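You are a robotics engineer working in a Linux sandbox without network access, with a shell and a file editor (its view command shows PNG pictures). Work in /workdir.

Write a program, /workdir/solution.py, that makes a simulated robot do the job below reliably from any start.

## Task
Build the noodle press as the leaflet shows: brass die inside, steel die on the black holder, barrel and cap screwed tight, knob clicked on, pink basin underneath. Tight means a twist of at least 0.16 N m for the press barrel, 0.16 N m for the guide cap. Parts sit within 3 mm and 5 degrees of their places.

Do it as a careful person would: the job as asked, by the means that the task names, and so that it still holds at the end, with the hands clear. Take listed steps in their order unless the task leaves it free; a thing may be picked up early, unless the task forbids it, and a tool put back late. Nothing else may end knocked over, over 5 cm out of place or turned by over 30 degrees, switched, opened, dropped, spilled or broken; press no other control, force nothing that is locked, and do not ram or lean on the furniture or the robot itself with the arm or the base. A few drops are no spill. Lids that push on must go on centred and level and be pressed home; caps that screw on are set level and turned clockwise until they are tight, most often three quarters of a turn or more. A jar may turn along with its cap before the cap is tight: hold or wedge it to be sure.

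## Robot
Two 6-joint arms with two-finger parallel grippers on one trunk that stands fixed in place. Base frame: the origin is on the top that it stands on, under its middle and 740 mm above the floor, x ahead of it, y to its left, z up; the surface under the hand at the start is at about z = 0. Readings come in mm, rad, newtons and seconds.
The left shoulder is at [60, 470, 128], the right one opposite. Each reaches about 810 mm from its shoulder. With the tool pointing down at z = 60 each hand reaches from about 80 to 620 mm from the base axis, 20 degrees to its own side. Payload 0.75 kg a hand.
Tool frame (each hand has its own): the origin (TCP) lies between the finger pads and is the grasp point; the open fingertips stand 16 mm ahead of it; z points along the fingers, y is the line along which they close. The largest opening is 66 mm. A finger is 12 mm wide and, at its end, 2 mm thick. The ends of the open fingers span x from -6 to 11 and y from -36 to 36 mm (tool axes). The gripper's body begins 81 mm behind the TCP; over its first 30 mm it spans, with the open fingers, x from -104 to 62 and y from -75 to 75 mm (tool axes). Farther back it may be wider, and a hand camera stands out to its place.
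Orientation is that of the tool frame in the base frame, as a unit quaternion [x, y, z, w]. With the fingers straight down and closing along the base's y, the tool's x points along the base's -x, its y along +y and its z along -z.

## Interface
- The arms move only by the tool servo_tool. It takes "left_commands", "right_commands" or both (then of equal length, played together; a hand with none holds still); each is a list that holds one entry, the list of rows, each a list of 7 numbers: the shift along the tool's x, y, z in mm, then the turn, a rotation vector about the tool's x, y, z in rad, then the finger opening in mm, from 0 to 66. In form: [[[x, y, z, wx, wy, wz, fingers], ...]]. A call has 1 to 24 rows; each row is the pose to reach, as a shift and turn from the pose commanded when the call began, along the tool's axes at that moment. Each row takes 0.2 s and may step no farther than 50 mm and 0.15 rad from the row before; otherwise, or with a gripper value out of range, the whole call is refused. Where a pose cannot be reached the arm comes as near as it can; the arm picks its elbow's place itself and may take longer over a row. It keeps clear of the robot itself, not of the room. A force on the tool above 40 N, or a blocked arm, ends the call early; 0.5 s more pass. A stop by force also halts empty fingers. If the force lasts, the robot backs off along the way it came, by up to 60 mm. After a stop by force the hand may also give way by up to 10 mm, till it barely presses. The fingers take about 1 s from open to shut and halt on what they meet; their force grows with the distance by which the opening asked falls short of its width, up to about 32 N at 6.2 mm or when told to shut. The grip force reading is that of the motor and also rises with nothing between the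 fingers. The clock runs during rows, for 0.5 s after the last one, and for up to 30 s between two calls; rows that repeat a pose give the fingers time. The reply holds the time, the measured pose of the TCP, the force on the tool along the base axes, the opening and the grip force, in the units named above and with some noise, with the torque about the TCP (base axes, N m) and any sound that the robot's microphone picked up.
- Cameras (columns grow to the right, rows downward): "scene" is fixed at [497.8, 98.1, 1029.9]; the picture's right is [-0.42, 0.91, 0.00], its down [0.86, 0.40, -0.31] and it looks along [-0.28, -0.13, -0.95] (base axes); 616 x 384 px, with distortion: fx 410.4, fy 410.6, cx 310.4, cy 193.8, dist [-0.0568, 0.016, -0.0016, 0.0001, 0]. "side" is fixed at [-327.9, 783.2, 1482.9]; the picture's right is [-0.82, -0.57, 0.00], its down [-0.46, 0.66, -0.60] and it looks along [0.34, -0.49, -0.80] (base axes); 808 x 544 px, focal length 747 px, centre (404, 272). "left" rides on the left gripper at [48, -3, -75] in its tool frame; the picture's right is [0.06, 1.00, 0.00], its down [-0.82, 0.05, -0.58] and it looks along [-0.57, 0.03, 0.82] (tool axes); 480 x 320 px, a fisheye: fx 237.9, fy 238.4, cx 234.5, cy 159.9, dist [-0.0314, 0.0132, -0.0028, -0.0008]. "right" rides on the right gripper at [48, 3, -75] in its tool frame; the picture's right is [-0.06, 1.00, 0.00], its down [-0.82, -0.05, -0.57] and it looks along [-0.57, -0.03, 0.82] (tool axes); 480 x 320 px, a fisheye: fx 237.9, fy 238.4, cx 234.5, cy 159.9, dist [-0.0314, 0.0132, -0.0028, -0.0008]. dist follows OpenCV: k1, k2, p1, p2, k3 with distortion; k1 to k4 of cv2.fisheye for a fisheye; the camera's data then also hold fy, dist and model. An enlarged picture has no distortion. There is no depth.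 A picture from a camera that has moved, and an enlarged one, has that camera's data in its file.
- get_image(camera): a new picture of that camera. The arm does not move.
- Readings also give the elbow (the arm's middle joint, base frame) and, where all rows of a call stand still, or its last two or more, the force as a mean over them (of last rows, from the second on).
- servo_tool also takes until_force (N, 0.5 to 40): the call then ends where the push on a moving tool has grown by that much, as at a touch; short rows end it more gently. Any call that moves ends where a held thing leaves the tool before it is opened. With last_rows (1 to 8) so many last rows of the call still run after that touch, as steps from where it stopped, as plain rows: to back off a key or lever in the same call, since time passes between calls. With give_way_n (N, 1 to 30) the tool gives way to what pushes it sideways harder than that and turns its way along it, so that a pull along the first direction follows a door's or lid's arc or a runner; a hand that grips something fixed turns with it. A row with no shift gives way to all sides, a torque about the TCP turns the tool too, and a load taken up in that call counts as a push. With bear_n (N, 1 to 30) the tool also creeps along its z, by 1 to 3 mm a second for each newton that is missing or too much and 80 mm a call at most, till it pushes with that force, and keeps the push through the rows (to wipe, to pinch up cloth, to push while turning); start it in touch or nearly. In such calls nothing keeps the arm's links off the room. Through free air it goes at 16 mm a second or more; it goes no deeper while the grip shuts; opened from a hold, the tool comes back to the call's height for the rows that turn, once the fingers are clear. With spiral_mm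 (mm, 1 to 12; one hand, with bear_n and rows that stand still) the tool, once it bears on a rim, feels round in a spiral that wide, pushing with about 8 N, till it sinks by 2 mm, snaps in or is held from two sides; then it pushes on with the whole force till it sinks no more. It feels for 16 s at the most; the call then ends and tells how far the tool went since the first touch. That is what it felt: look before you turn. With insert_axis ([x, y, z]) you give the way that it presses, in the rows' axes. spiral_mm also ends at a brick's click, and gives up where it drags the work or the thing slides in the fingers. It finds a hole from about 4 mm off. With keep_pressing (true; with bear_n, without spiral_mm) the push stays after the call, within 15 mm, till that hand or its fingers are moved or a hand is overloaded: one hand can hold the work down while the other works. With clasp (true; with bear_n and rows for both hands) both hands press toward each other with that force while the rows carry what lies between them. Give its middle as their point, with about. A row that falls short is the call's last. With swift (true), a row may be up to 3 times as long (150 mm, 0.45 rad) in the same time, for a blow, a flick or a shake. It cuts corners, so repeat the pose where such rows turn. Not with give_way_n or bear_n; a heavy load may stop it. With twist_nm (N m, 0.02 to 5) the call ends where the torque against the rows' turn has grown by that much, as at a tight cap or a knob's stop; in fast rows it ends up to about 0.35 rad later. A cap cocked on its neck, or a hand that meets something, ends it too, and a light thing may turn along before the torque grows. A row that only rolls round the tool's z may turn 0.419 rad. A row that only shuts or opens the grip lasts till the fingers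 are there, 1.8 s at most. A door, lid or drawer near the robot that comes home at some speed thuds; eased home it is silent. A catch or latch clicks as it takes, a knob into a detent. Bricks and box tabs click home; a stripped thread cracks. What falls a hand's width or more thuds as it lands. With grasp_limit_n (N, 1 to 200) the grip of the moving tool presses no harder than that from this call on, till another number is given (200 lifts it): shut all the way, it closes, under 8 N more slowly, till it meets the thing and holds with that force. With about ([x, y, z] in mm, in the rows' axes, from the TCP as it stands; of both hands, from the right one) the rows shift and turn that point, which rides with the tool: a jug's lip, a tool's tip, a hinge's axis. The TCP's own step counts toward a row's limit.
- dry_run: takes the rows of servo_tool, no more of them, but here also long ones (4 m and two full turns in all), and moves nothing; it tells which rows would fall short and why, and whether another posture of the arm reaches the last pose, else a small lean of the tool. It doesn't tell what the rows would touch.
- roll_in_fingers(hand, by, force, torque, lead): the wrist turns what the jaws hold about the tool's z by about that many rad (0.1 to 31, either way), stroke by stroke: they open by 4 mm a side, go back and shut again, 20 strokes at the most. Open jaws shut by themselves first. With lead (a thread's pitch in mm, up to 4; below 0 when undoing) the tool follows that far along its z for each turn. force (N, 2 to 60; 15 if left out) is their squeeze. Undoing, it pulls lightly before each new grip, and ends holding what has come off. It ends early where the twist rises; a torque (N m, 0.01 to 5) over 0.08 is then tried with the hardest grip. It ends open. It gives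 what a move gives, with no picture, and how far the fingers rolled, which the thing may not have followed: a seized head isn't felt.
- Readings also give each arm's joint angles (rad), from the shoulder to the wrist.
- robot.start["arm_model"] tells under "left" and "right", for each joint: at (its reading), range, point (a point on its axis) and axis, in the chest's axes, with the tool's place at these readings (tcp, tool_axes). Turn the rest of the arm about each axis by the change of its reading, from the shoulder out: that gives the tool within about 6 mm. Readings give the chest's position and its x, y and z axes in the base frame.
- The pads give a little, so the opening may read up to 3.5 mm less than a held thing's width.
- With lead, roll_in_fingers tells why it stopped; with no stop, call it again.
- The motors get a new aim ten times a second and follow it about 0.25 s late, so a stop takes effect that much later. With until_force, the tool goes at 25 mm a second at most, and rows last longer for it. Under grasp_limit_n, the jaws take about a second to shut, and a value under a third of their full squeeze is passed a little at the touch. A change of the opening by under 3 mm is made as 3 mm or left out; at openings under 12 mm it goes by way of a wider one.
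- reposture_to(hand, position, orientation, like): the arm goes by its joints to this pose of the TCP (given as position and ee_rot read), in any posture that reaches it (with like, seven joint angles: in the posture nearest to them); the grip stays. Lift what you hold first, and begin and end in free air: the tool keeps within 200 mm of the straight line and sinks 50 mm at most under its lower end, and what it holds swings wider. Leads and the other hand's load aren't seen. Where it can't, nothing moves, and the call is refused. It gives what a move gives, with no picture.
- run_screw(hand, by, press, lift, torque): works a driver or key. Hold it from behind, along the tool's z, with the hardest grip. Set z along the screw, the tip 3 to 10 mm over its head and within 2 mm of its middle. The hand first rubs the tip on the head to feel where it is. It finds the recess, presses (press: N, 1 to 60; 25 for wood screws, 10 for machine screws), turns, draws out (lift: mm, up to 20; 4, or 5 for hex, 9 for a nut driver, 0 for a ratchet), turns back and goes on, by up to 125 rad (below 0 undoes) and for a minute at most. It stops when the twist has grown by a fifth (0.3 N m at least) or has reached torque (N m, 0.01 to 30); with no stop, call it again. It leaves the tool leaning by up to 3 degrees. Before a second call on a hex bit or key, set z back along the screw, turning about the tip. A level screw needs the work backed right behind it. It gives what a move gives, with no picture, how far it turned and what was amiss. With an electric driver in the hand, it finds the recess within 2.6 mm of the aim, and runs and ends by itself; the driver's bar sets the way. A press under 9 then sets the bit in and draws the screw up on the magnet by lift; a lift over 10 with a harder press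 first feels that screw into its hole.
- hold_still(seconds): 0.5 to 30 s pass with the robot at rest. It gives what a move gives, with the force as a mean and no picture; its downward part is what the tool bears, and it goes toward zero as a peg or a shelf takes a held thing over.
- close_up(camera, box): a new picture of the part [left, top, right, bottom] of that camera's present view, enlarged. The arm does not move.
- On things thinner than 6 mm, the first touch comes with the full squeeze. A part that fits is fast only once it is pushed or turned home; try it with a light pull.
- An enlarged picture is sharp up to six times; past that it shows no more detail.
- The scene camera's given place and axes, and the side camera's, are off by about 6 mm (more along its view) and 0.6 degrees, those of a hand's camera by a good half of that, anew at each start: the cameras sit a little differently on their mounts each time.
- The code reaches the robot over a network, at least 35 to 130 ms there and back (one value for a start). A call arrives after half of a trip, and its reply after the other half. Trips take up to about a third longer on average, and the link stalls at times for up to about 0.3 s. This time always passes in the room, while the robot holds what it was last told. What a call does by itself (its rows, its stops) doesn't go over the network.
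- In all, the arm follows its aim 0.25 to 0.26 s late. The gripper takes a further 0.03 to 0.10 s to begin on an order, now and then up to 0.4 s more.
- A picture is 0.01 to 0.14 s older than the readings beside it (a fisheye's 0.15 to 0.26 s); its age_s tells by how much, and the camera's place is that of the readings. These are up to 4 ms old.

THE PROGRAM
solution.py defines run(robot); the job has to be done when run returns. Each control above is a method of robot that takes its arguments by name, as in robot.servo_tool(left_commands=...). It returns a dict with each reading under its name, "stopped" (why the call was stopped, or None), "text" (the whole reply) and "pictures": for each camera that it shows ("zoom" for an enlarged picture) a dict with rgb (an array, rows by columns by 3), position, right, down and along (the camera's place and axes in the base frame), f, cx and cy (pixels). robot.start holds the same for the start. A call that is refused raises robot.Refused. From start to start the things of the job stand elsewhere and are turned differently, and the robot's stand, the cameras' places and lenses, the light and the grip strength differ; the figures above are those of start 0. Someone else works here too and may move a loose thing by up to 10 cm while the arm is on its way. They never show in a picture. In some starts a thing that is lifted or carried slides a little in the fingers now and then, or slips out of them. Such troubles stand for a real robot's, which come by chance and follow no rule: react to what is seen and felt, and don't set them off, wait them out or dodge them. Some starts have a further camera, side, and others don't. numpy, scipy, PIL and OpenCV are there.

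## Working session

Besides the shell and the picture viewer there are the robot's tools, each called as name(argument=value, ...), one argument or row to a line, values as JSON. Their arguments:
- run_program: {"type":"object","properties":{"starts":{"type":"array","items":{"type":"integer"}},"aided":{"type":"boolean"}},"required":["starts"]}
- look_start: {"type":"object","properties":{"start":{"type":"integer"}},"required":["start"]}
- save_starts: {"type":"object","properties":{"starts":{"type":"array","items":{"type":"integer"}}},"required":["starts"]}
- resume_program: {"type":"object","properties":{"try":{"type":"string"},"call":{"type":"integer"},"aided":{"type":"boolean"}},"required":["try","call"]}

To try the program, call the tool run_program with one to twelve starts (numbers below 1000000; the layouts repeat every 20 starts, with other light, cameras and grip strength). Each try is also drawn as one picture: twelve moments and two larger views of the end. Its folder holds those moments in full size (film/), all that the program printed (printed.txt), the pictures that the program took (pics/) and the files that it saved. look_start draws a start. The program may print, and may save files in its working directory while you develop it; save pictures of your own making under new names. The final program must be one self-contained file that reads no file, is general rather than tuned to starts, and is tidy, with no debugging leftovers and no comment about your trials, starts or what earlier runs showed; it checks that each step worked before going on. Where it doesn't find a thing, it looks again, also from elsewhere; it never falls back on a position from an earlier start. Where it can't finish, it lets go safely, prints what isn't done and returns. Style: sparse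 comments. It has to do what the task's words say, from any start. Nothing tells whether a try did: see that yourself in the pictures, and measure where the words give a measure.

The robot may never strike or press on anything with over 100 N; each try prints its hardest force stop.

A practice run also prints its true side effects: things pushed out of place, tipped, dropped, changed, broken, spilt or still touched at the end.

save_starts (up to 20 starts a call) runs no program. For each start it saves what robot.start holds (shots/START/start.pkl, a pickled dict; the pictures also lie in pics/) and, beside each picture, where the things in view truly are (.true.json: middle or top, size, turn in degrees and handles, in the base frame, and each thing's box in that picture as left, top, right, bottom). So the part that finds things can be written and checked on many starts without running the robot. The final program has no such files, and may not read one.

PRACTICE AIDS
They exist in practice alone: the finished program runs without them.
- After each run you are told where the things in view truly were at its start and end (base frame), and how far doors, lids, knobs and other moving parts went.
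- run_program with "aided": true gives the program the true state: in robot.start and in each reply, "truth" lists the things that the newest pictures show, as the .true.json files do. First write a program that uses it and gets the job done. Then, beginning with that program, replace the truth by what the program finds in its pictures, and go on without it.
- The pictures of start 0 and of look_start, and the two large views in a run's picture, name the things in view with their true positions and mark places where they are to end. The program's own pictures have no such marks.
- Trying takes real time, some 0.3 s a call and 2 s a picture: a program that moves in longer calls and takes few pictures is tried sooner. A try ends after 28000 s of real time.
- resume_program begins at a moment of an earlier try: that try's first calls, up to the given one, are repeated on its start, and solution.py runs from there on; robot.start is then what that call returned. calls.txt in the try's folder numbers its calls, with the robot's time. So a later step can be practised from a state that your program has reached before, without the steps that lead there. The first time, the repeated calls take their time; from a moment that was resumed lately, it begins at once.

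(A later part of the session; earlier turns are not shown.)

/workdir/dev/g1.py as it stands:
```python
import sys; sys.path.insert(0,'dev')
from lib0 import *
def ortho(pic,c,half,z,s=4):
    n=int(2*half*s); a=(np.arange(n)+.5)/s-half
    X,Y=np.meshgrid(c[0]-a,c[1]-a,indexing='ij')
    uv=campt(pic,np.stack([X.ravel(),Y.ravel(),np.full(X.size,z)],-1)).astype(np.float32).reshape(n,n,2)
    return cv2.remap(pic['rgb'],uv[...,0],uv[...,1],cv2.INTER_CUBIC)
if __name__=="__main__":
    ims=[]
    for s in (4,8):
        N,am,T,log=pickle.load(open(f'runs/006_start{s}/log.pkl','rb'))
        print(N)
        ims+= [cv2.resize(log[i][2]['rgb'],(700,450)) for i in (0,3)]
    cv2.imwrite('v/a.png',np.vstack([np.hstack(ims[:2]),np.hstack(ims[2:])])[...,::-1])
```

run_program(
  starts=[20,21,22,23,24,25,26,27,28,29],
  aided=true,
)

```text
start 20: the program ran to its end; ended at 30 s after 26 calls; force stops 0; side effects: none; picture: runs/007_start20/film.png
truly, at the start (base frame, mm): noodle basin middle [194.0, 246.0, 24.0], turned -32.0 degrees; fine die middle [108.0, -89.0, 8.0], turned -36.0 degrees; coarse die middle [309.0, -384.0, 8.0], turned 93.0 degrees; press plunger middle [37.0, -164.0, 63.0], turned 88.0 degrees; press barrel middle [363.0, 224.0, 27.0], turned 172.0 degrees; guide cap middle [256.0, -160.0, 11.0], turned 75.0 degrees; wooden knob middle [528.0, -245.0, 18.0], turned 95.0 degrees; leaflet middle [561.0, 34.0, 133.0], turned -95.0 degrees
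truly, at the end (base frame, mm): noodle basin middle [194.0, 246.0, 24.0], turned -32.0 degrees; fine die middle [108.0, -89.0, 8.0], turned -36.0 degrees; coarse die middle [309.0, -384.0, 8.0], turned 93.0 degrees; press plunger middle [37.0, -164.0, 63.0], turned 88.0 degrees; press barrel middle [363.0, 224.0, 27.0], turned 172.0 degrees; guide cap middle [256.0, -160.0, 11.0], turned 75.0 degrees; wooden knob middle [528.0, -245.0, 18.0], turned 95.0 degrees

start 21: the program ran to its end; ended at 29 s after 26 calls; force stops 0; side effects: none; picture: runs/007_start21/film.png
truly, at the start (base frame, mm): noodle basin middle [68.0, 272.0, 24.0], turned -120.0 degrees; fine die middle [98.0, -94.0, 8.0], turned 2.0 degrees; coarse die middle [17.0, -91.0, 8.0], turned 76.0 degrees; press plunger middle [0.0, -189.0, 63.0], turned -154.0 degrees; press barrel middle [255.0, 270.0, 27.0], turned -169.0 degrees; guide cap middle [349.0, -258.0, 11.0], turned -105.0 degrees; wooden knob middle [227.0, -138.0, 18.0], turned 18.0 degrees; leaflet middle [431.0, 60.0, 133.0], turned -90.0 degrees
truly, at the end (base frame, mm): noodle basin middle [68.0, 272.0, 24.0], turned -120.0 degrees; fine die middle [98.0, -94.0, 8.0], turned 2.0 degrees; coarse die middle [17.0, -91.0, 8.0], turned 76.0 degrees; press plunger middle [0.0, -189.0, 63.0], turned -154.0 degrees; press barrel middle [255.0, 270.0, 27.0], turned -169.0 degrees; guide cap middle [349.0, -258.0, 11.0], turned -105.0 degrees; wooden knob middle [227.0, -138.0, 18.0], turned 18.0 degrees

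start 22: the program ran to its end; ended at 31 s after 26 calls; force stops 0; side effects: none; picture: runs/007_start22/film.png
truly, at the start (base frame, mm): noodle basin middle [166.0, 277.0, 24.0], turned 54.0 degrees; fine die middle [237.0, -256.0, 8.0], turned -46.0 degrees; coarse die middle [195.0, -329.0, 8.0], turned 96.0 degrees; press plunger middle [395.0, -408.0, 63.0], turned -138.0 degrees; press barrel middle [355.0, 160.0, 27.0], turned -172.0 degrees; guide cap middle [361.0, -208.0, 11.0], turned -104.0 degrees; wooden knob middle [186.0, -160.0, 18.0], turned 131.0 degrees; leaflet middle [531.0, 10.0, 133.0], turned -90.0 degrees
truly, at the end (base frame, mm): noodle basin middle [166.0, 277.0, 24.0], turned 54.0 degrees; fine die middle [237.0, -256.0, 8.0], turned -46.0 degrees; coarse die middle [195.0, -329.0, 8.0], turned 96.0 degrees; press plunger middle [395.0, -408.0, 63.0], turned -138.0 degrees; press barrel middle [355.0, 160.0, 27.0], turned -172.0 degrees; guide cap middle [361.0, -208.0, 11.0], turned -104.0 degrees; wooden knob middle [186.0, -160.0, 18.0], turned 131.0 degrees

start 23: the program ran to its end; ended at 30 s after 26 calls; force stops 0; side effects: none; picture: runs/007_start23/film.png
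truly, at the start (base frame, mm): noodle basin middle [257.0, 274.0, 24.0], turned -112.0 degrees; fine die middle [447.0, -363.0, 8.0], turned -8.0 degrees; coarse die middle [202.0, -220.0, 8.0], turned 125.0 degrees; press plunger middle [529.0, -301.0, 63.0], turned -102.0 degrees; press barrel middle [532.0, 310.0, 27.0], turned 44.0 degrees; guide cap middle [451.0, -181.0, 11.0], turned -101.0 degrees; wooden knob middle [286.0, -318.0, 18.0], turned -149.0 degrees; leaflet middle [613.0, 20.0, 133.0], turned -89.0 degrees
truly, at the end (base frame, mm): noodle basin middle [257.0, 274.0, 24.0], turned -112.0 degrees; fine die middle [447.0, -363.0, 8.0], turned -8.0 degrees; coarse die middle [202.0, -220.0, 8.0], turned 125.0 degrees; press plunger middle [529.0, -301.0, 63.0], turned -102.0 degrees; press barrel middle [532.0, 310.0, 27.0], turned 44.0 degrees; guide cap middle [451.0, -181.0, 11.0], turned -101.0 degrees; wooden knob middle [286.0, -318.0, 18.0], turned -149.0 degrees

start 24: the program ran to its end; ended at 33 s after 26 calls; force stops 0; side effects: none; picture: runs/007_start24/film.png
truly, at the start (base frame, mm): noodle basin middle [314.0, 367.0, 24.0], turned 6.0 degrees; fine die middle [516.0, -264.0, 8.0], turned 95.0 degrees; coarse die middle [365.0, -159.0, 8.0], turned -118.0 degrees; press plunger middle [212.0, -371.0, 63.0], turned 83.0 degrees; press barrel middle [205.0, 166.0, 27.0], turned -1.0 degrees; guide cap middle [368.0, -259.0, 11.0], turned -41.0 degrees; wooden knob middle [146.0, -261.0, 18.0], turned -63.0 degrees; leaflet middle [573.0, -4.0, 133.0], turned -93.0 degrees
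truly, at the end (base frame, mm): noodle basin middle [314.0, 367.0, 24.0], turned 6.0 degrees; fine die middle [516.0, -264.0, 8.0], turned 95.0 degrees; coarse die middle [365.0, -159.0, 8.0], turned -118.0 degrees; press plunger middle [212.0, -371.0, 63.0], turned 83.0 degrees; press barrel middle [205.0, 166.0, 27.0], turned -1.0 degrees; guide cap middle [368.0, -259.0, 11.0], turned -41.0 degrees; wooden knob middle [146.0, -261.0, 18.0], turned -63.0 degrees

start 25: the program ran to its end; ended at 31 s after 26 calls; force stops 0; side effects: none; picture: runs/007_start25/film.png
truly, at the start (base frame, mm): noodle basin middle [1.0, 266.0, 24.0], turned -147.0 degrees; fine die middle [173.0, -392.0, 8.0], turned -178.0 degrees; coarse die middle [107.0, -188.0, 8.0], turned 178.0 degrees; press plunger middle [350.0, -274.0, 63.0], turned -6.0 degrees; press barrel middle [300.0, 342.0, 27.0], turned 145.0 degrees; guide cap middle [217.0, -282.0, 11.0], turned 105.0 degrees; wooden knob middle [126.0, -314.0, 18.0], turned -72.0 degrees; leaflet middle [479.0, 91.0, 133.0], turned -90.0 degrees
truly, at the end (base frame, mm): noodle basin middle [1.0, 266.0, 24.0], turned -147.0 degrees; fine die middle [173.0, -392.0, 8.0], turned -178.0 degrees; coarse die middle [107.0, -188.0, 8.0], turned 178.0 degrees; press plunger middle [350.0, -274.0, 63.0], turned -6.0 degrees; press barrel middle [300.0, 342.0, 27.0], turned 145.0 degrees; guide cap middle [217.0, -282.0, 11.0], turned 105.0 degrees; wooden knob middle [126.0, -314.0, 18.0], turned -72.0 degrees

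start 26: the program ran to its end; ended at 30 s after 26 calls; force stops 0; side effects: none; picture: runs/007_start26/film.png
truly, at the start (base frame, mm): noodle basin middle [226.0, 213.0, 24.0], turned 59.0 degrees; fine die middle [570.0, -356.0, 8.0], turned -123.0 degrees; coarse die middle [419.0, -193.0, 8.0], turned 26.0 degrees; press plunger middle [105.0, -122.0, 63.0], turned 72.0 degrees; press barrel middle [424.0, 185.0, 27.0], turned 96.0 degrees; guide cap middle [370.0, -308.0, 11.0], turned 167.0 degrees; wooden knob middle [379.0, -432.0, 18.0], turned -27.0 degrees; leaflet middle [610.0, -42.0, 133.0], turned -87.0 degrees
truly, at the end (base frame, mm): noodle basin middle [226.0, 213.0, 24.0], turned 59.0 degrees; fine die middle [570.0, -356.0, 8.0], turned -123.0 degrees; coarse die middle [419.0, -193.0, 8.0], turned 26.0 degrees; press plunger middle [105.0, -122.0, 63.0], turned 72.0 degrees; press barrel middle [424.0, 185.0, 27.0], turned 96.0 degrees; guide cap middle [370.0, -308.0, 11.0], turned 167.0 degrees; wooden knob middle [379.0, -432.0, 18.0], turned -27.0 degrees

start 27: the program ran to its end; ended at 31 s after 26 calls; force stops 0; side effects: none; picture: runs/007_start27/film.png
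truly, at the start (base frame, mm): noodle basin middle [124.0, 254.0, 24.0], turned -155.0 degrees; fine die middle [266.0, -282.0, 8.0], turned -153.0 degrees; coarse die middle [281.0, -207.0, 8.0], turned -124.0 degrees; press plunger middle [244.0, -424.0, 63.0], turned 75.0 degrees; press barrel middle [297.0, 237.0, 27.0], turned 83.0 degrees; guide cap middle [-27.0, -192.0, 11.0], turned -117.0 degrees; wooden knob middle [458.0, -292.0, 18.0], turned 67.0 degrees; leaflet middle [483.0, 33.0, 133.0], turned -91.0 degrees
truly, at the end (base frame, mm): noodle basin middle [124.0, 254.0, 24.0], turned -155.0 degrees; fine die middle [266.0, -282.0, 8.0], turned -153.0 degrees; coarse die middle [281.0, -207.0, 8.0], turned -124.0 degrees; press plunger middle [244.0, -424.0, 63.0], turned 75.0 degrees; press barrel middle [297.0, 237.0, 27.0], turned 83.0 degrees; guide cap middle [-27.0, -192.0, 11.0], turned -117.0 degrees; wooden knob middle [458.0, -292.0, 18.0], turned 67.0 degrees

start 28: the program ran to its end; ended at 30 s after 26 calls; force stops 0; side effects: none; picture: runs/007_start28/film.png
truly, at the start (base frame, mm): noodle basin middle [174.0, 69.0, 24.0], turned 169.0 degrees; fine die middle [236.0, -198.0, 8.0], turned 80.0 degrees; coarse die middle [402.0, -275.0, 8.0], turned -23.0 degrees; press plunger middle [511.0, -259.0, 63.0], turned -11.0 degrees; press barrel middle [387.0, 205.0, 27.0], turned 139.0 degrees; guide cap middle [389.0, -184.0, 11.0], turned 20.0 degrees; wooden knob middle [620.0, -215.0, 18.0], turned 138.0 degrees; leaflet middle [625.0, 109.0, 133.0], turned -88.0 degrees
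truly, at the end (base frame, mm): noodle basin middle [174.0, 69.0, 24.0], turned 169.0 degrees; fine die middle [236.0, -198.0, 8.0], turned 80.0 degrees; coarse die middle [402.0, -275.0, 8.0], turned -23.0 degrees; press plunger middle [511.0, -259.0, 63.0], turned -11.0 degrees; press barrel middle [387.0, 205.0, 27.0], turned 139.0 degrees; guide cap middle [389.0, -184.0, 11.0], turned 20.0 degrees; wooden knob middle [620.0, -215.0, 18.0], turned 138.0 degrees

start 29: the program ran to its end; ended at 30 s after 26 calls; force stops 0; side effects: none; picture: runs/007_start29/film.png
truly, at the start (base frame, mm): noodle basin middle [205.0, 264.0, 24.0], turned -132.0 degrees; fine die middle [314.0, -407.0, 8.0], turned 92.0 degrees; coarse die middle [290.0, -319.0, 8.0], turned 160.0 degrees; press plunger middle [356.0, -263.0, 63.0], turned 83.0 degrees; press barrel middle [390.0, 123.0, 27.0], turned -86.0 degrees; guide cap middle [406.0, -388.0, 11.0], turned -45.0 degrees; wooden knob middle [14.0, -226.0, 18.0], turned -167.0 degrees; leaflet middle [584.0, 1.0, 133.0], turned -90.0 degrees
truly, at the end (base frame, mm): noodle basin middle [205.0, 264.0, 24.0], turned -132.0 degrees; fine die middle [314.0, -407.0, 8.0], turned 92.0 degrees; coarse die middle [290.0, -319.0, 8.0], turned 160.0 degrees; press plunger middle [356.0, -263.0, 63.0], turned 83.0 degrees; press barrel middle [390.0, 123.0, 27.0], turned -86.0 degrees; guide cap middle [406.0, -388.0, 11.0], turned -45.0 degrees; wooden knob middle [14.0, -226.0, 18.0], turned -167.0 degrees
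```

run_program(
  starts=[30,31,32,33,34,35,36,37,38,39],
  aided=true,
)

```text
start 30: the program ran to its end; ended at 31 s after 26 calls; force stops 0; side effects: none; picture: runs/008_start30/film.png
truly, at the start (base frame, mm): noodle basin middle [103.0, 213.0, 24.0], turned -13.0 degrees; fine die middle [254.0, -162.0, 8.0], turned -7.0 degrees; coarse die middle [362.0, -215.0, 8.0], turned -155.0 degrees; press plunger middle [329.0, -297.0, 63.0], turned 49.0 degrees; press barrel middle [302.0, 331.0, 27.0], turned -160.0 degrees; guide cap middle [173.0, -222.0, 11.0], turned 142.0 degrees; wooden knob middle [227.0, -350.0, 18.0], turned 125.0 degrees; leaflet middle [481.0, 60.0, 133.0], turned -90.0 degrees
truly, at the end (base frame, mm): noodle basin middle [103.0, 213.0, 24.0], turned -13.0 degrees; fine die middle [254.0, -162.0, 8.0], turned -7.0 degrees; coarse die middle [362.0, -215.0, 8.0], turned -155.0 degrees; press plunger middle [329.0, -297.0, 63.0], turned 49.0 degrees; press barrel middle [302.0, 331.0, 27.0], turned -160.0 degrees; guide cap middle [173.0, -222.0, 11.0], turned 142.0 degrees; wooden knob middle [227.0, -350.0, 18.0], turned 125.0 degrees

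start 31: the program ran to its end; ended at 31 s after 26 calls; force stops 0; side effects: none; picture: runs/008_start31/film.png
truly, at the start (base frame, mm): noodle basin middle [125.0, 164.0, 24.0], turned -48.0 degrees; fine die middle [251.0, -144.0, 8.0], turned -72.0 degrees; coarse die middle [77.0, -129.0, 8.0], turned 152.0 degrees; press plunger middle [199.0, -238.0, 63.0], turned 178.0 degrees; press barrel middle [396.0, 190.0, 27.0], turned -49.0 degrees; guide cap middle [492.0, -213.0, 11.0], turned 20.0 degrees; wooden knob middle [287.0, -279.0, 18.0], turned 0.0 degrees; leaflet middle [578.0, 59.0, 133.0], turned -91.0 degrees
truly, at the end (base frame, mm): noodle basin middle [125.0, 164.0, 24.0], turned -48.0 degrees; fine die middle [251.0, -144.0, 8.0], turned -72.0 degrees; coarse die middle [77.0, -129.0, 8.0], turned 152.0 degrees; press plunger middle [199.0, -238.0, 63.0], turned 178.0 degrees; press barrel middle [396.0, 190.0, 27.0], turned -49.0 degrees; guide cap middle [492.0, -213.0, 11.0], turned 20.0 degrees; wooden knob middle [287.0, -279.0, 18.0], turned 0.0 degrees

start 32: the program ran to its end; ended at 30 s after 26 calls; force stops 0; side effects: none; picture: runs/008_start32/film.png
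truly, at the start (base frame, mm): noodle basin middle [153.0, 157.0, 24.0], turned -6.0 degrees; fine die middle [236.0, -210.0, 8.0], turned -85.0 degrees; coarse die middle [229.0, -345.0, 8.0], turned 179.0 degrees; press plunger middle [383.0, -193.0, 63.0], turned -115.0 degrees; press barrel middle [378.0, 204.0, 27.0], turned 43.0 degrees; guide cap middle [402.0, -370.0, 11.0], turned 2.0 degrees; wooden knob middle [166.0, -208.0, 18.0], turned -165.0 degrees; leaflet middle [565.0, 8.0, 133.0], turned -91.0 degrees
truly, at the end (base frame, mm): noodle basin middle [153.0, 157.0, 24.0], turned -6.0 degrees; fine die middle [236.0, -210.0, 8.0], turned -85.0 degrees; coarse die middle [229.0, -345.0, 8.0], turned 179.0 degrees; press plunger middle [383.0, -193.0, 63.0], turned -115.0 degrees; press barrel middle [378.0, 204.0, 27.0], turned 43.0 degrees; guide cap middle [402.0, -370.0, 11.0], turned 2.0 degrees; wooden knob middle [166.0, -208.0, 18.0], turned -165.0 degrees

start 33: the program ran to its end; ended at 32 s after 26 calls; force stops 0; side effects: none; picture: runs/008_start33/film.png
truly, at the start (base frame, mm): noodle basin middle [207.0, 296.0, 24.0], turned 96.0 degrees; fine die middle [206.0, -297.0, 8.0], turned -12.0 degrees; coarse die middle [255.0, -146.0, 8.0], turned -9.0 degrees; press plunger middle [336.0, -145.0, 63.0], turned -116.0 degrees; press barrel middle [377.0, 286.0, 27.0], turned -173.0 degrees; guide cap middle [485.0, -289.0, 11.0], turned 138.0 degrees; wooden knob middle [310.0, -262.0, 18.0], turned 44.0 degrees; leaflet middle [568.0, 41.0, 133.0], turned -94.0 degrees
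truly, at the end (base frame, mm): noodle basin middle [207.0, 296.0, 24.0], turned 96.0 degrees; fine die middle [206.0, -297.0, 8.0], turned -12.0 degrees; coarse die middle [255.0, -146.0, 8.0], turned -9.0 degrees; press plunger middle [336.0, -145.0, 63.0], turned -116.0 degrees; press barrel middle [377.0, 286.0, 27.0], turned -173.0 degrees; guide cap middle [485.0, -289.0, 11.0], turned 138.0 degrees; wooden knob middle [310.0, -262.0, 18.0], turned 44.0 degrees

start 34: the program ran to its end; ended at 30 s after 26 calls; force stops 0; side effects: none; picture: runs/008_start34/film.png
truly, at the start (base frame, mm): noodle basin middle [227.0, 203.0, 24.0], turned 167.0 degrees; fine die middle [169.0, -135.0, 8.0], turned -157.0 degrees; coarse die middle [242.0, -331.0, 8.0], turned -80.0 degrees; press plunger middle [73.0, -218.0, 63.0], turned -85.0 degrees; press barrel middle [350.0, 347.0, 27.0], turned -22.0 degrees; guide cap middle [327.0, -220.0, 11.0], turned 21.0 degrees; wooden knob middle [355.0, -352.0, 18.0], turned 176.0 degrees; leaflet middle [561.0, 1.0, 133.0], turned -87.0 degrees
truly, at the end (base frame, mm): noodle basin middle [227.0, 203.0, 24.0], turned 167.0 degrees; fine die middle [169.0, -135.0, 8.0], turned -157.0 degrees; coarse die middle [242.0, -331.0, 8.0], turned -80.0 degrees; press plunger middle [73.0, -218.0, 63.0], turned -85.0 degrees; press barrel middle [350.0, 347.0, 27.0], turned -22.0 degrees; guide cap middle [327.0, -220.0, 11.0], turned 21.0 degrees; wooden knob middle [355.0, -352.0, 18.0], turned 176.0 degrees

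start 35: the program ran to its end; ended at 30 s after 26 calls; force stops 0; side effects: none; picture: runs/008_start35/film.png
truly, at the start (base frame, mm): noodle basin middle [239.0, 304.0, 24.0], turned -121.0 degrees; fine die middle [399.0, -220.0, 8.0], turned 36.0 degrees; coarse die middle [440.0, -311.0, 8.0], turned -56.0 degrees; press plunger middle [224.0, -173.0, 63.0], turned -15.0 degrees; press barrel middle [401.0, 301.0, 27.0], turned -20.0 degrees; guide cap middle [493.0, -215.0, 11.0], turned -6.0 degrees; wooden knob middle [186.0, -275.0, 18.0], turned -128.0 degrees; leaflet middle [613.0, 111.0, 133.0], turned -84.0 degrees
truly, at the end (base frame, mm): noodle basin middle [239.0, 304.0, 24.0], turned -121.0 degrees; fine die middle [399.0, -220.0, 8.0], turned 36.0 degrees; coarse die middle [440.0, -311.0, 8.0], turned -56.0 degrees; press plunger middle [224.0, -173.0, 63.0], turned -15.0 degrees; press barrel middle [401.0, 301.0, 27.0], turned -20.0 degrees; guide cap middle [493.0, -215.0, 11.0], turned -6.0 degrees; wooden knob middle [186.0, -275.0, 18.0], turned -128.0 degrees

start 36: the program ran to its end; ended at 31 s after 26 calls; force stops 0; side effects: none; picture: runs/008_start36/film.png
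truly, at the start (base frame, mm): noodle basin middle [172.0, 161.0, 24.0], turned -28.0 degrees; fine die middle [289.0, -358.0, 8.0], turned 155.0 degrees; coarse die middle [140.0, -156.0, 8.0], turned 152.0 degrees; press plunger middle [126.0, -297.0, 63.0], turned 73.0 degrees; press barrel middle [365.0, 278.0, 27.0], turned 88.0 degrees; guide cap middle [343.0, -222.0, 11.0], turned 24.0 degrees; wooden knob middle [219.0, -243.0, 18.0], turned -8.0 degrees; leaflet middle [513.0, -29.0, 133.0], turned -88.0 degrees
truly, at the end (base frame, mm): noodle basin middle [172.0, 161.0, 24.0], turned -28.0 degrees; fine die middle [289.0, -358.0, 8.0], turned 155.0 degrees; coarse die middle [140.0, -156.0, 8.0], turned 152.0 degrees; press plunger middle [126.0, -297.0, 63.0], turned 73.0 degrees; press barrel middle [365.0, 278.0, 27.0], turned 88.0 degrees; guide cap middle [343.0, -222.0, 11.0], turned 24.0 degrees; wooden knob middle [219.0, -243.0, 18.0], turned -8.0 degrees

start 37: the program ran to its end; ended at 30 s after 26 calls; force stops 0; side effects: none; picture: runs/008_start37/film.png
truly, at the start (base frame, mm): noodle basin middle [113.0, 184.0, 24.0], turned -47.0 degrees; fine die middle [424.0, -176.0, 8.0], turned 42.0 degrees; coarse die middle [304.0, -361.0, 8.0], turned 133.0 degrees; press plunger middle [488.0, -277.0, 63.0], turned 30.0 degrees; press barrel middle [346.0, 255.0, 27.0], turned -91.0 degrees; guide cap middle [299.0, -177.0, 11.0], turned 2.0 degrees; wooden knob middle [146.0, -130.0, 18.0], turned 122.0 degrees; leaflet middle [581.0, 42.0, 133.0], turned -91.0 degrees
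truly, at the end (base frame, mm): noodle basin middle [113.0, 184.0, 24.0], turned -47.0 degrees; fine die middle [424.0, -176.0, 8.0], turned 42.0 degrees; coarse die middle [304.0, -361.0, 8.0], turned 133.0 degrees; press plunger middle [488.0, -277.0, 63.0], turned 30.0 degrees; press barrel middle [346.0, 255.0, 27.0], turned -91.0 degrees; guide cap middle [299.0, -177.0, 11.0], turned 2.0 degrees; wooden knob middle [146.0, -130.0, 18.0], turned 122.0 degrees

start 38: the program ran to its end; ended at 31 s after 26 calls; force stops 0; side effects: none; picture: runs/008_start38/film.png
truly, at the start (base frame, mm): noodle basin middle [44.0, 263.0, 24.0], turned 27.0 degrees; fine die middle [114.0, -103.0, 8.0], turned -86.0 degrees; coarse die middle [27.0, -122.0, 8.0], turned -170.0 degrees; press plunger middle [275.0, -178.0, 63.0], turned 42.0 degrees; press barrel middle [256.0, 228.0, 27.0], turned 105.0 degrees; guide cap middle [228.0, -371.0, 11.0], turned -125.0 degrees; wooden knob middle [50.0, -252.0, 18.0], turned 44.0 degrees; leaflet middle [432.0, 110.0, 133.0], turned -90.0 degrees
truly, at the end (base frame, mm): noodle basin middle [44.0, 263.0, 24.0], turned 27.0 degrees; fine die middle [114.0, -103.0, 8.0], turned -86.0 degrees; coarse die middle [27.0, -122.0, 8.0], turned -170.0 degrees; press plunger middle [275.0, -178.0, 63.0], turned 42.0 degrees; press barrel middle [256.0, 228.0, 27.0], turned 105.0 degrees; guide cap middle [228.0, -371.0, 11.0], turned -125.0 degrees; wooden knob middle [50.0, -252.0, 18.0], turned 44.0 degrees; leaflet middle [432.0, 110.0, 133.0], turned -90.0 degrees

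start 39: the program ran to its end; ended at 32 s after 26 calls; force stops 0; side effects: none; picture: runs/008_start39/film.png
truly, at the start (base frame, mm): noodle basin middle [222.0, 179.0, 24.0], turned 13.0 degrees; fine die middle [415.0, -243.0, 8.0], turned -147.0 degrees; coarse die middle [290.0, -287.0, 8.0], turned 138.0 degrees; press plunger middle [511.0, -353.0, 63.0], turned 85.0 degrees; press barrel middle [465.0, 286.0, 27.0], turned -76.0 degrees; guide cap middle [304.0, -191.0, 11.0], turned 124.0 degrees; wooden knob middle [346.0, -391.0, 18.0], turned -2.0 degrees; leaflet middle [561.0, -5.0, 133.0], turned -89.0 degrees
truly, at the end (base frame, mm): noodle basin middle [222.0, 179.0, 24.0], turned 13.0 degrees; fine die middle [415.0, -243.0, 8.0], turned -147.0 degrees; coarse die middle [290.0, -287.0, 8.0], turned 138.0 degrees; press plunger middle [511.0, -353.0, 63.0], turned 85.0 degrees; press barrel middle [465.0, 286.0, 27.0], turned -76.0 degrees; guide cap middle [304.0, -191.0, 11.0], turned 124.0 degrees; wooden knob middle [346.0, -391.0, 18.0], turned -2.0 degrees
```

```bash
cd /workdir; cat > dev/g3.py <<'EOF'
import sys,glob; sys.path.insert(0,'dev')
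from g1 import *
ims=[]
for s in range(20,40):
    T,log=pickle.load(open(glob.glob(f'runs/00[78]_start{s}/log.pkl')[0],'rb'))
    pic=log[1][2]; lf=T['leaflet']['centre']; c=[lf[0]-260,20]; half=160
    im=ortho(pic,c,half,72,1).astype(np.float32)
    red=((im[...,0]>2.0*im[...,1])&(im[...,0]>2.0*im[...,2])).astype(np.float32)
    y,x=np.mgrid[-45:46,-45:46]; r=np.hypot(x,y); k=((r>24)&(r<36))*1.0-(r<20)-((r>39)&(r<45)&(y>-20))
    sc=cv2.filter2D(red,-1,k.astype(np.float32)); i,j=np.unravel_index(sc.argmax(),sc.shape)
    N=np.array([c[0]+half-i,c[1]+half-j])
    DL=np.hypot(N[0]-60,N[1]-470); DR=np.hypot(N[0]-60,N[1]+470)
    print(s-20,N,int(sc.max()),'DL',int(DL),'DR',int(DR),'leaf-N',int(lf[0]-N[0]),int(lf[1]-N[1]),'maxTCPz L/R',[int(np.sqrt(max(0,598**2-D*D))-72) for D in (DL,DR)])
    o=ortho(log[0][2],[280,0],520,5,0.6)[84:-84].copy(); cv2.putText(o,str(s),(5,25),0,1,(255,0,0),2)
    ims.append(cv2.resize(o,(390,285)))
cv2.imwrite('v/a.png',np.vstack([np.hstack(ims[i:i+4]) for i in range(0,20,4)])[...,::-1])
EOF
python3 dev/g3.py
```

```text
0 [324.  57.] 2232 DL 490 DR 589 leaf-N 237 -23 maxTCPz L/R [270, 28]
1 [184.  77.] 1533 DL 412 DR 560 leaf-N 247 -17 maxTCPz L/R [361, 135]
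2 [269.  26.] 2221 DL 490 DR 538 leaf-N 262 -16 maxTCPz L/R [269, 188]
3 [387.   6.] 2192 DL 567 DR 577 leaf-N 226 14 maxTCPz L/R [116, 83]
4 [324.  10.] 2214 DL 530 DR 547 leaf-N 249 -14 maxTCPz L/R [204, 167]
5 [222.  18.] 2209 DL 480 DR 514 leaf-N 257 73 maxTCPz L/R [284, 233]
6 [381.  14.] 2051 DL 557 DR 580 leaf-N 229 -56 maxTCPz L/R [143, 70]
7 [229.  13.] 2216 DL 487 DR 511 leaf-N 254 20 maxTCPz L/R [274, 237]
8 [371.  25.] 2256 DL 542 DR 584 leaf-N 254 84 maxTCPz L/R [178, 53]
9 [333. -44.] 2238 DL 582 DR 505 leaf-N 251 45 maxTCPz L/R [65, 246]
10 [222.  48.] 2124 DL 452 DR 542 leaf-N 259 12 maxTCPz L/R [319, 179]
11 [310.  61.] 2251 DL 479 DR 586 leaf-N 268 -2 maxTCPz L/R [285, 42]
12 [326.  19.] 2178 DL 523 DR 556 leaf-N 239 -11 maxTCPz L/R [216, 146]
13 [312.  74.] 2182 DL 469 DR 599 leaf-N 256 -33 maxTCPz L/R [298, -72]
14 [318.  62.] 2149 DL 482 DR 591 leaf-N 243 -61 maxTCPz L/R [280, 17]
15 [360.   2.] 2209 DL 555 DR 559 leaf-N 253 109 maxTCPz L/R [148, 139]
16 [273.   7.] 2095 DL 509 DR 522 leaf-N 240 -36 maxTCPz L/R [240, 219]
17 [321.  69.] 2213 DL 478 DR 598 leaf-N 260 -27 maxTCPz L/R [286, -72]
18 [173.  57.] 2240 DL 428 DR 538 leaf-N 259 53 maxTCPz L/R [345, 187]
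19 [321.  -1.] 2254 DL 538 DR 536 leaf-N 240 -4 maxTCPz L/R [188, 191]
```

View /workdir/v/a.png

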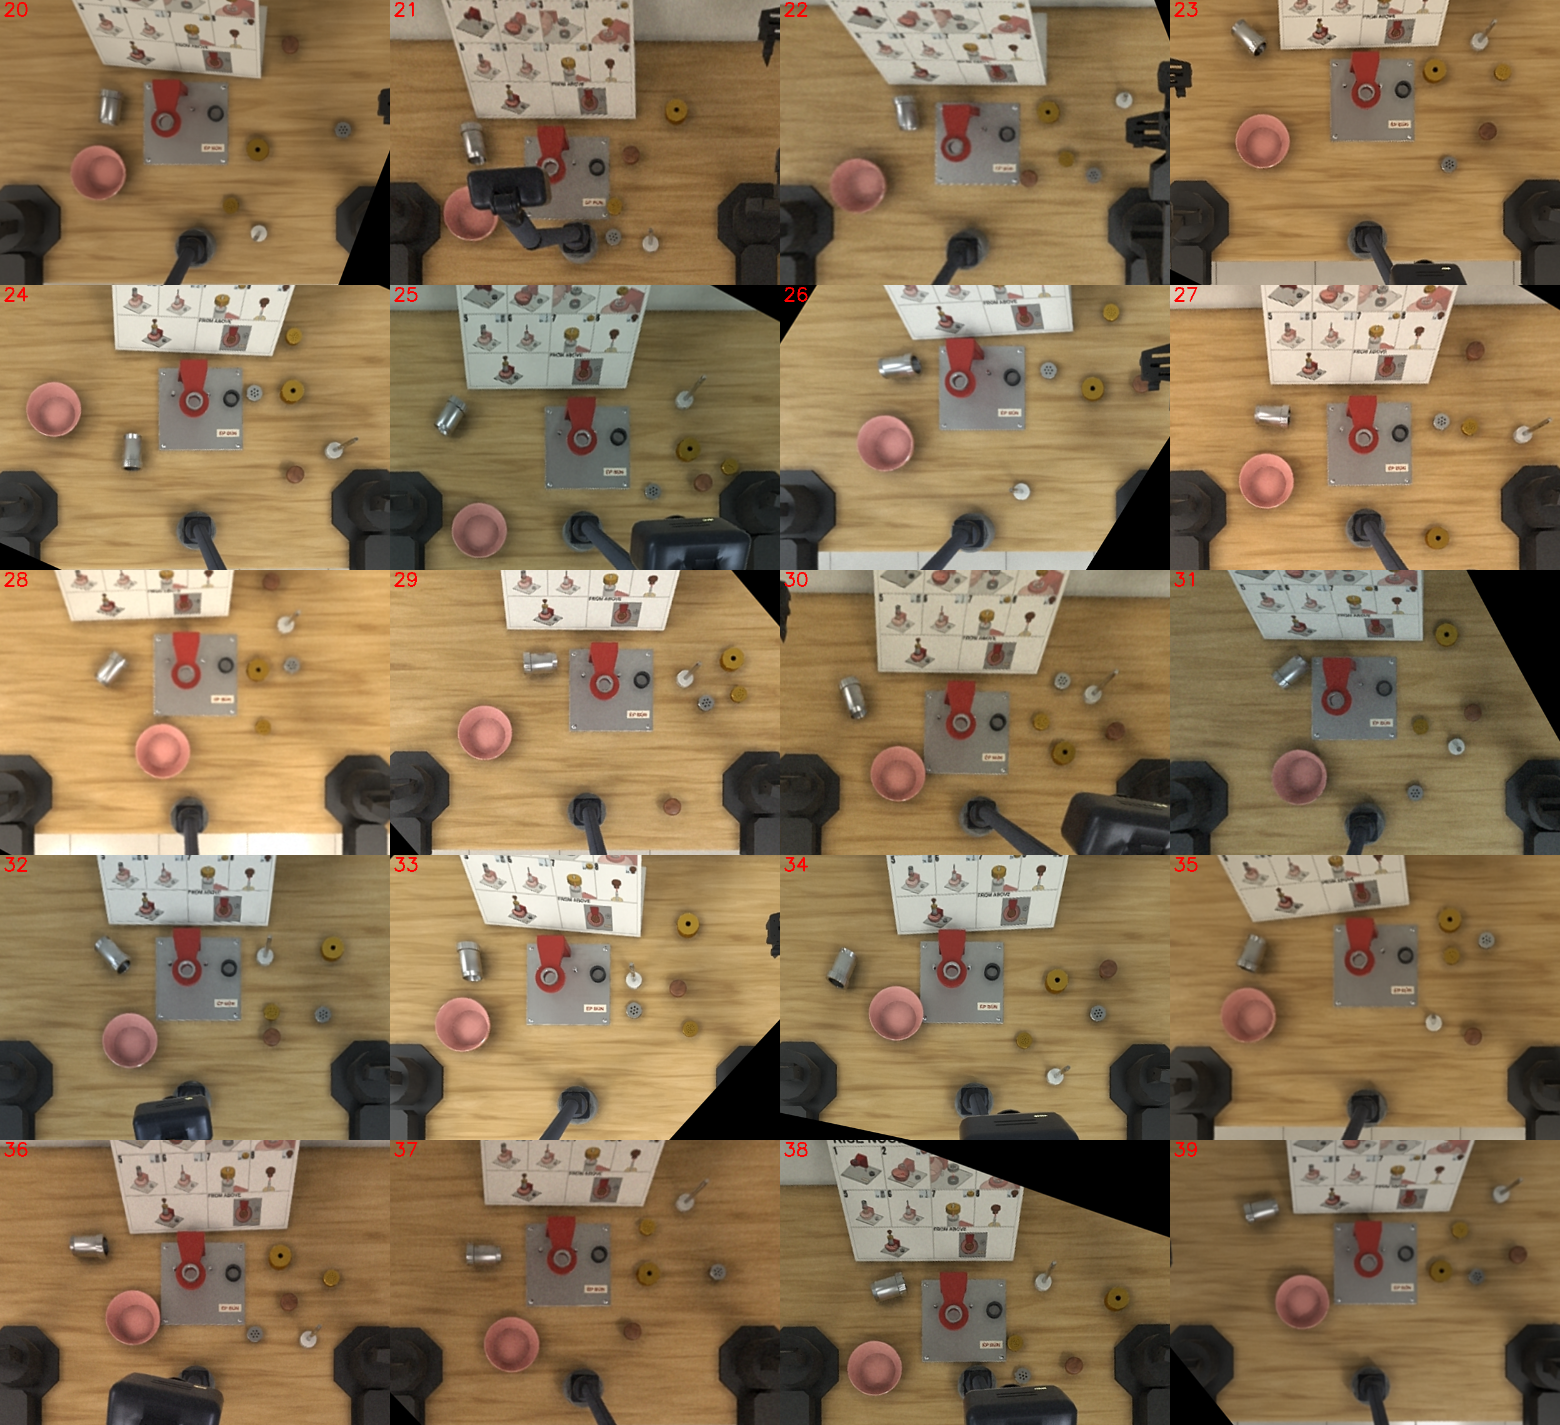

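```bash
cd /workdir
cat > dev/vis0.py <<'EOF'
import numpy as np, cv2, pickle
from scipy.spatial.transform import Rotation as Rot
from scipy.ndimage import gaussian_filter1d
from scipy.optimize import least_squares
from lib0 import campt as project
def unit(v): return v/(np.linalg.norm(v,axis=-1,keepdims=True)+1e-12)
def channels(pic):
    if "chan" not in pic:
        l=np.log(pic["rgb"].astype(np.float32)+16)
        pic["chan"]=np.dstack([l.mean(2),l[...,0]-l[...,1],l[...,1]-l[...,2]])
    return pic["chan"]
def ring(c,r,n=60):
    a=np.arange(n)*2*np.pi/n; o=np.stack([np.cos(a),np.sin(a),0*a],1)
    return np.asarray(c)+r*o, np.cross([0,0,1],o), o
def line(a,b,out,n=20):
    a,b=np.array(a,float),np.array(b,float); t=((np.arange(n)+1)/(n+1))[:,None]
    return a+t*(b-a), np.tile(unit(b-a),(n,1)), np.tile(np.array(out,float),(n,1))
def search(pic,P,T,O,W,reach):
    uv=project(pic,P); t=unit(project(pic,P+0.3*T)-uv); n=t[:,::-1]*[1,-1]
    n*=np.sign(((project(pic,P+0.3*O)-uv)*n).sum(1))[:,None]
    s=np.arange(-reach-3,reach+3.01,0.5); F=channels(pic); prof=0
    for k in (-1.5,0,1.5):
        g=(uv[:,None]+s[None,:,None]*n[:,None]+k*t[:,None]).astype(np.float32)
        prof=prof+cv2.remap(F,g[...,0],g[...,1],cv2.INTER_LINEAR,borderMode=cv2.BORDER_REPLICATE)/3
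    d=-gaussian_filter1d(prof,1.6,axis=1,order=1)*2
    sc=np.where(np.abs(W).sum(1)[:,None]>0,(d*W[:,None]).sum(2),np.linalg.norm(d,axis=2))
    pk=(sc[:,1:-1]>=sc[:,:-2])&(sc[:,1:-1]>sc[:,2:])
    i=np.argmax(np.where(pk,sc[:,1:-1],0)*np.exp(-0.5*(s[1:-1]/(0.7*reach))**2)*(np.abs(s[1:-1])<=reach),1)+1
    j=np.arange(len(P)); a,b,c=sc[j,i-1],sc[j,i],sc[j,i+1]
    off=s[i]+0.25*(a-c)/np.minimum(a-2*b+c,-1e-9)
    H,Wd=F.shape[:2]
    ok=pk[j,i-1]&(b>0.015)&(np.abs(off)<=reach)&(uv[:,0]>4)&(uv[:,0]<Wd-5)&(uv[:,1]>4)&(uv[:,1]<H-5)
    return uv+np.clip(off,-reach,reach)[:,None]*n,n,ok,b
EOF
cat > dev/stand.py <<'EOF'
import sys,glob; sys.path.insert(0,'dev')
from vis0 import *
from g1 import ortho
D=dict(x0=-102,x1=115,y0=-137,y1=85,zp=4,lx0=-68,lx1=-48,ly0=-128,ly1=-68,Rd=37,zd=70,zb=62,Rn=21,zn=80,Rb=16,hx=30,hy=-106,Rh=21,zh=19,Ri=15.5,ax=106,aw=34,aw0=22.5,ak=82)
LUM,RED,WARM=np.eye(3)
def model(d,c):
    E=[]
    def add(name,e,w,m=None): E.append((name,*e,np.tile(w,(len(e[0]),1)),np.ones(len(e[0]),bool) if m is None else m))
    def rect(name,x0,x1,y0,y1,z,w,n,sil=False):
        for a,b,o in (((x0,y0),(x0,y1),(-1,0,0)),((x1,y0),(x1,y1),(1,0,0)),((x0,y0),(x1,y0),(0,-1,0)),((x0,y1),(x1,y1),(0,1,0))):
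            e=line((*a,z),(*b,z),o,n); add(name,e,w,((c-e[0])@np.array(o)<0) if sil else None)
    rect('plate',d['x0'],d['x1'],d['y0'],d['y1'],d['zp'],-RED-WARM,24,True)
    rect('label',d['lx0'],d['lx1'],d['ly0'],d['ly1'],d['zp'],LUM,8)
    def far(e): return ((c-e[0])*e[2]).sum(1)<0
    e=ring((0,0,d['zd']),d['Rd']); add('disc',e,RED,far(e)&(e[0][:,0]<24))
    e=ring((0,0,d['zb']),d['Rd']); add('discb',e,RED,~far(e)&(e[0][:,0]<24))
    e=ring((0,0,d['zn']),d['Rn']); add('neck',e,-RED,far(e))
    e=ring((0,0,d['zn']),d['Rb']); add('bore',e,RED,far(e))
    e=ring((d['hx'],d['hy'],d['zh']),d['Rh']); add('hold',e,-LUM,far(e))
    e=ring((d['hx'],d['hy'],d['zp']),d['Rh']); add('holdb',e,-LUM,~far(e))
    e=line((d['ax'],-d['aw'],d['zd']),(d['ax'],d['aw'],d['zd']),(1,0,0),12); add('back',e,RED,far(e))
    for s in (1,-1):
        e=line((d['ak'],s*d['aw'],d['zd']),(30,s*d['aw0'],d['zd']),(-.2,s,0),12); add('arm',e,RED,far(e))
        e=line((d['ak'],s*d['aw'],d['zd']),(d['ax'],s*d['aw'],d['zd']),(0,s,0),5); add('arm2',e,RED,far(e))
    names=np.concatenate([[e[0]]*len(e[1]) for e in E])
    P,T,O,W,M=[np.concatenate([e[k] for e in E]) for k in range(1,6)]
    for z in (d['zd'],d['zb'],40,20):
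        Q=P+(c-P)*((z-P[:,2])/(c[2]-P[:,2]))[:,None]; low=P[:,2]<30
        hid=(Q[:,0]>(0 if z>50 else 75))&(Q[:,0]<d['ax']+3)&(np.abs(Q[:,1])<d['aw']+3)
        if z>50: hid|=np.hypot(Q[:,0],Q[:,1])<d['Rd']+3
        M&=~(hid&low)
    Q=P+(c-P)*((d['zn']-P[:,2])/(c[2]-P[:,2]))[:,None]; M&=~((np.hypot(Q[:,0],Q[:,1])<d['Rn']+2)&(P[:,2]<d['zn']-1))
    return P,T,O,W,M,names
def xf(x,P): return P@Rot.from_rotvec(x[3:]).as_matrix().T+x[:3]
def cam_in(x,pic): return Rot.from_rotvec(x[3:]).as_matrix().T@(pic['position']-x[:3])
def match(pic,x,d,reach):
    P,T,O,W,M,names=model(d,cam_in(x,pic)); R=Rot.from_rotvec(x[3:]).as_matrix()
    q,n,ok,b=search(pic,xf(x,P),T@R.T,O@R.T,W,reach); return P,q,n,ok&M,names,M
def fit(pic,x,d,reaches,prior=1):
    x0=x.copy()
    for reach in reaches:
        P,q,n,ok,_,M=match(pic,x,d,reach)
        f=lambda x:np.r_[((project(pic,xf(x,P[ok]))-q[ok])*n[ok]).sum(1),(x-x0)*[.02,.02,.05,5,5,5]*prior]
        r=least_squares(f,x,loss='cauchy',f_scale=max(.4,reach/6),x_scale=[1,1,1,.01,.01,.01],max_nfev=15); x=r.x
    return x,(np.abs(r.fun[:-6])<1).sum()/M.sum(),np.median(np.abs(r.fun[:-6]))
def draw(pic,x,d,k=1):
    P,q,n,ok,_,M=match(pic,x,d,3); im=cv2.resize(pic['rgb'],None,fx=k,fy=k,interpolation=cv2.INTER_CUBIC)
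    for u,o in zip(project(pic,xf(x,P[M])),ok[M]): cv2.circle(im,tuple(int(v) for v in (u+.5)*k),1,(0,255,0) if o else (0,0,255),-1)
    return im
def guess(pic,c,half=160):
    im=ortho(pic,c,half,72,1).astype(np.float32)
    red=((im[...,0]>1.8*im[...,1])&(im[...,0]>1.8*im[...,2])).astype(np.float32)
    y,x=np.mgrid[-45:46,-45:46]; r=np.hypot(x,y); k=((r>24)&(r<36))*1.0-(r<20)-((r>39)&(r<45)&(y>-20))
    sc=cv2.filter2D(red,-1,k.astype(np.float32)); i,j=np.unravel_index(sc.argmax(),sc.shape)
    return np.array([c[0]+half-i,c[1]+half-j,0,0,0,0.])
if __name__=="__main__":
    pics=[]
    for s in range(20,40):
        T,log=pickle.load(open(glob.glob(f'runs/00[78]_start{s}/log.pkl')[0],'rb'))
        if s!=21: pics.append((log[1][2],[T['leaflet']['centre'][0]-260,20]))
    for s in (0,2,4,8):
        N,am,T,log=pickle.load(open(f'runs/006_start{s}/log.pkl','rb'))
        pics+=[(l[2],N) for l in log[:4]]
    X=[fit(p,guess(p,c),D,[14,10,6],30)[0] for p,c in pics]
    keys=[k for k in D if k not in('ak',)]
    for it,reach in enumerate((8,6,4,3,3)):
        Ms=[match(p,x,D,reach) for (p,_),x in zip(pics,X)]
        def f(v):
            d=dict(D,**dict(zip(keys,v[:len(keys)]))); out=[]; P=model(d,np.array([0,0,999.]))[0]
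            for i,((p,_),m) in enumerate(zip(pics,Ms)):
                x=v[len(keys)+6*i:][:6]; ok=m[3]
                out.append(((project(p,xf(x,P[ok]))-m[1][ok])*m[2][ok]).sum(1)); out.append(np.r_[x[2]/8,x[3:]/.008]*.3)
            out.append([(d['zp']-4)*10])
            return np.concatenate(out)
        v=np.r_[[D[k] for k in keys],np.ravel(X)]
        import scipy.sparse as sp
        sizes=[m[3].sum()+4 for m in Ms]; S=sp.lil_matrix((sum(sizes)+1,len(v)),dtype=int); S[:,:len(keys)]=1; a=0
        for i,n in enumerate(sizes): S[a:a+n,len(keys)+6*i:len(keys)+6*i+6]=1; a+=n
        for k in range(6):
            r0=f(v); J=np.zeros((len(r0),len(v)))
            for j in range(len(keys)): e=v.copy(); e[j]+=1e-3; J[:,j]=(f(e)-r0)/1e-3
            for j in range(6):
                e=v.copy(); e[len(keys)+j::6]+=1e-5; col=(f(e)-r0)/1e-5; a=0
                for i,n in enumerate(sizes): J[a:a+n,len(keys)+6*i+j]=col[a:a+n]; a+=n
            w=1/(1+(r0/max(.5,reach/6))**2); v=v-np.linalg.solve((J.T*w)@J+1e-6*np.eye(len(v)),(J.T*w)@r0)
        D.update(zip(keys,v[:len(keys)])); X=list(v[len(keys):].reshape(-1,6))
        print(np.median(np.abs(r0)),{k:round(float(x),2) for k,x in D.items()})
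    print(np.round(np.degrees(np.array(X)[:,3:]).std(0),2),np.round(np.degrees(np.array(X)[:,3:]).mean(0),2),np.round(np.array(X)[:,2],1))
    pickle.dump(D,open('dev/standD.pkl','wb'))
    cv2.imwrite('v/a.png',np.vstack([np.hstack([cv2.resize(draw(pics[i][0],X[i],D),(700,450)) for i in ij]) for ij in ((0,20),(22,30))])[...,::-1])
EOF
python3 dev/stand.py
```

```text
0.19298199512380687 {'x0': -101.09, 'x1': 118.38, 'y0': -139.71, 'y1': 84.87, 'zp': 4.0, 'lx0': -66.09, 'lx1': -45.93, 'ly0': -130.28, 'ly1': -69.96, 'Rd': 36.75, 'zd': 80.5, 'zb': 72.8, 'Rn': 21.12, 'zn': 89.13, 'Rb': 13.74, 'hx': 33.95, 'hy': -108.09, 'Rh': 20.71, 'zh': 18.01, 'Ri': 15.5, 'ax': 105.58, 'aw': 33.83, 'aw0': 22.11, 'ak': 82.0}
0.14893182528628898 {'x0': -100.64, 'x1': 119.05, 'y0': -139.72, 'y1': 85.01, 'zp': 4.0, 'lx0': -65.62, 'lx1': -45.41, 'ly0': -130.34, 'ly1': -70.03, 'Rd': 36.74, 'zd': 82.86, 'zb': 75.55, 'Rn': 21.09, 'zn': 91.69, 'Rb': 13.54, 'hx': 34.49, 'hy': -108.11, 'Rh': 20.74, 'zh': 18.11, 'Ri': 15.5, 'ax': 105.53, 'aw': 33.72, 'aw0': 22.12, 'ak': 82.0}
0.13571722425446558 {'x0': -100.31, 'x1': 119.32, 'y0': -139.63, 'y1': 84.94, 'zp': 4.0, 'lx0': -65.36, 'lx1': -45.16, 'ly0': -130.26, 'ly1': -69.99, 'Rd': 36.71, 'zd': 83.4, 'zb': 75.99, 'Rn': 21.04, 'zn': 92.31, 'Rb': 13.53, 'hx': 34.73, 'hy': -108.04, 'Rh': 20.72, 'zh': 18.12, 'Ri': 15.5, 'ax': 105.44, 'aw': 33.66, 'aw0': 22.06, 'ak': 82.0}
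0.12707239118300234 {'x0': -100.13, 'x1': 119.52, 'y0': -139.62, 'y1': 84.91, 'zp': 4.0, 'lx0': -65.21, 'lx1': -45.01, 'ly0': -130.24, 'ly1': -69.99, 'Rd': 36.73, 'zd': 83.64, 'zb': 76.52, 'Rn': 21.03, 'zn': 92.62, 'Rb': 13.52, 'hx': 34.89, 'hy': -108.03, 'Rh': 20.72, 'zh': 18.15, 'Ri': 15.5, 'ax': 105.45, 'aw': 33.63, 'aw0': 22.04, 'ak': 82.0}
0.12431708648573123 {'x0': -100.12, 'x1': 119.58, 'y0': -139.65, 'y1': 84.92, 'zp': 4.0, 'lx0': -65.18, 'lx1': -44.99, 'ly0': -130.27, 'ly1': -70.01, 'Rd': 36.74, 'zd': 83.7, 'zb': 76.85, 'Rn': 21.03, 'zn': 92.72, 'Rb': 13.52, 'hx': 34.93, 'hy': -108.06, 'Rh': 20.72, 'zh': 18.15, 'Ri': 15.5, 'ax': 105.49, 'aw': 33.64, 'aw0': 22.05, 'ak': 82.0}
[0.57 0.76 0.57] [-0.1   0.16  0.04] [  1.7  -3.   -6.8  -6.    4.3  18.6  -1.8  -8.   -8.6   2.4   6.8  13.2
 -13.3  -9.2   1.1  -2.6   2.4  -0.4 -16.8   1.7   2.2   2.3   3.1 -10.4
 -10.4  -4.6   1.7  -4.9  -4.5  -0.3 -17.6   6.2   4.5  -5.3   2. ]
```

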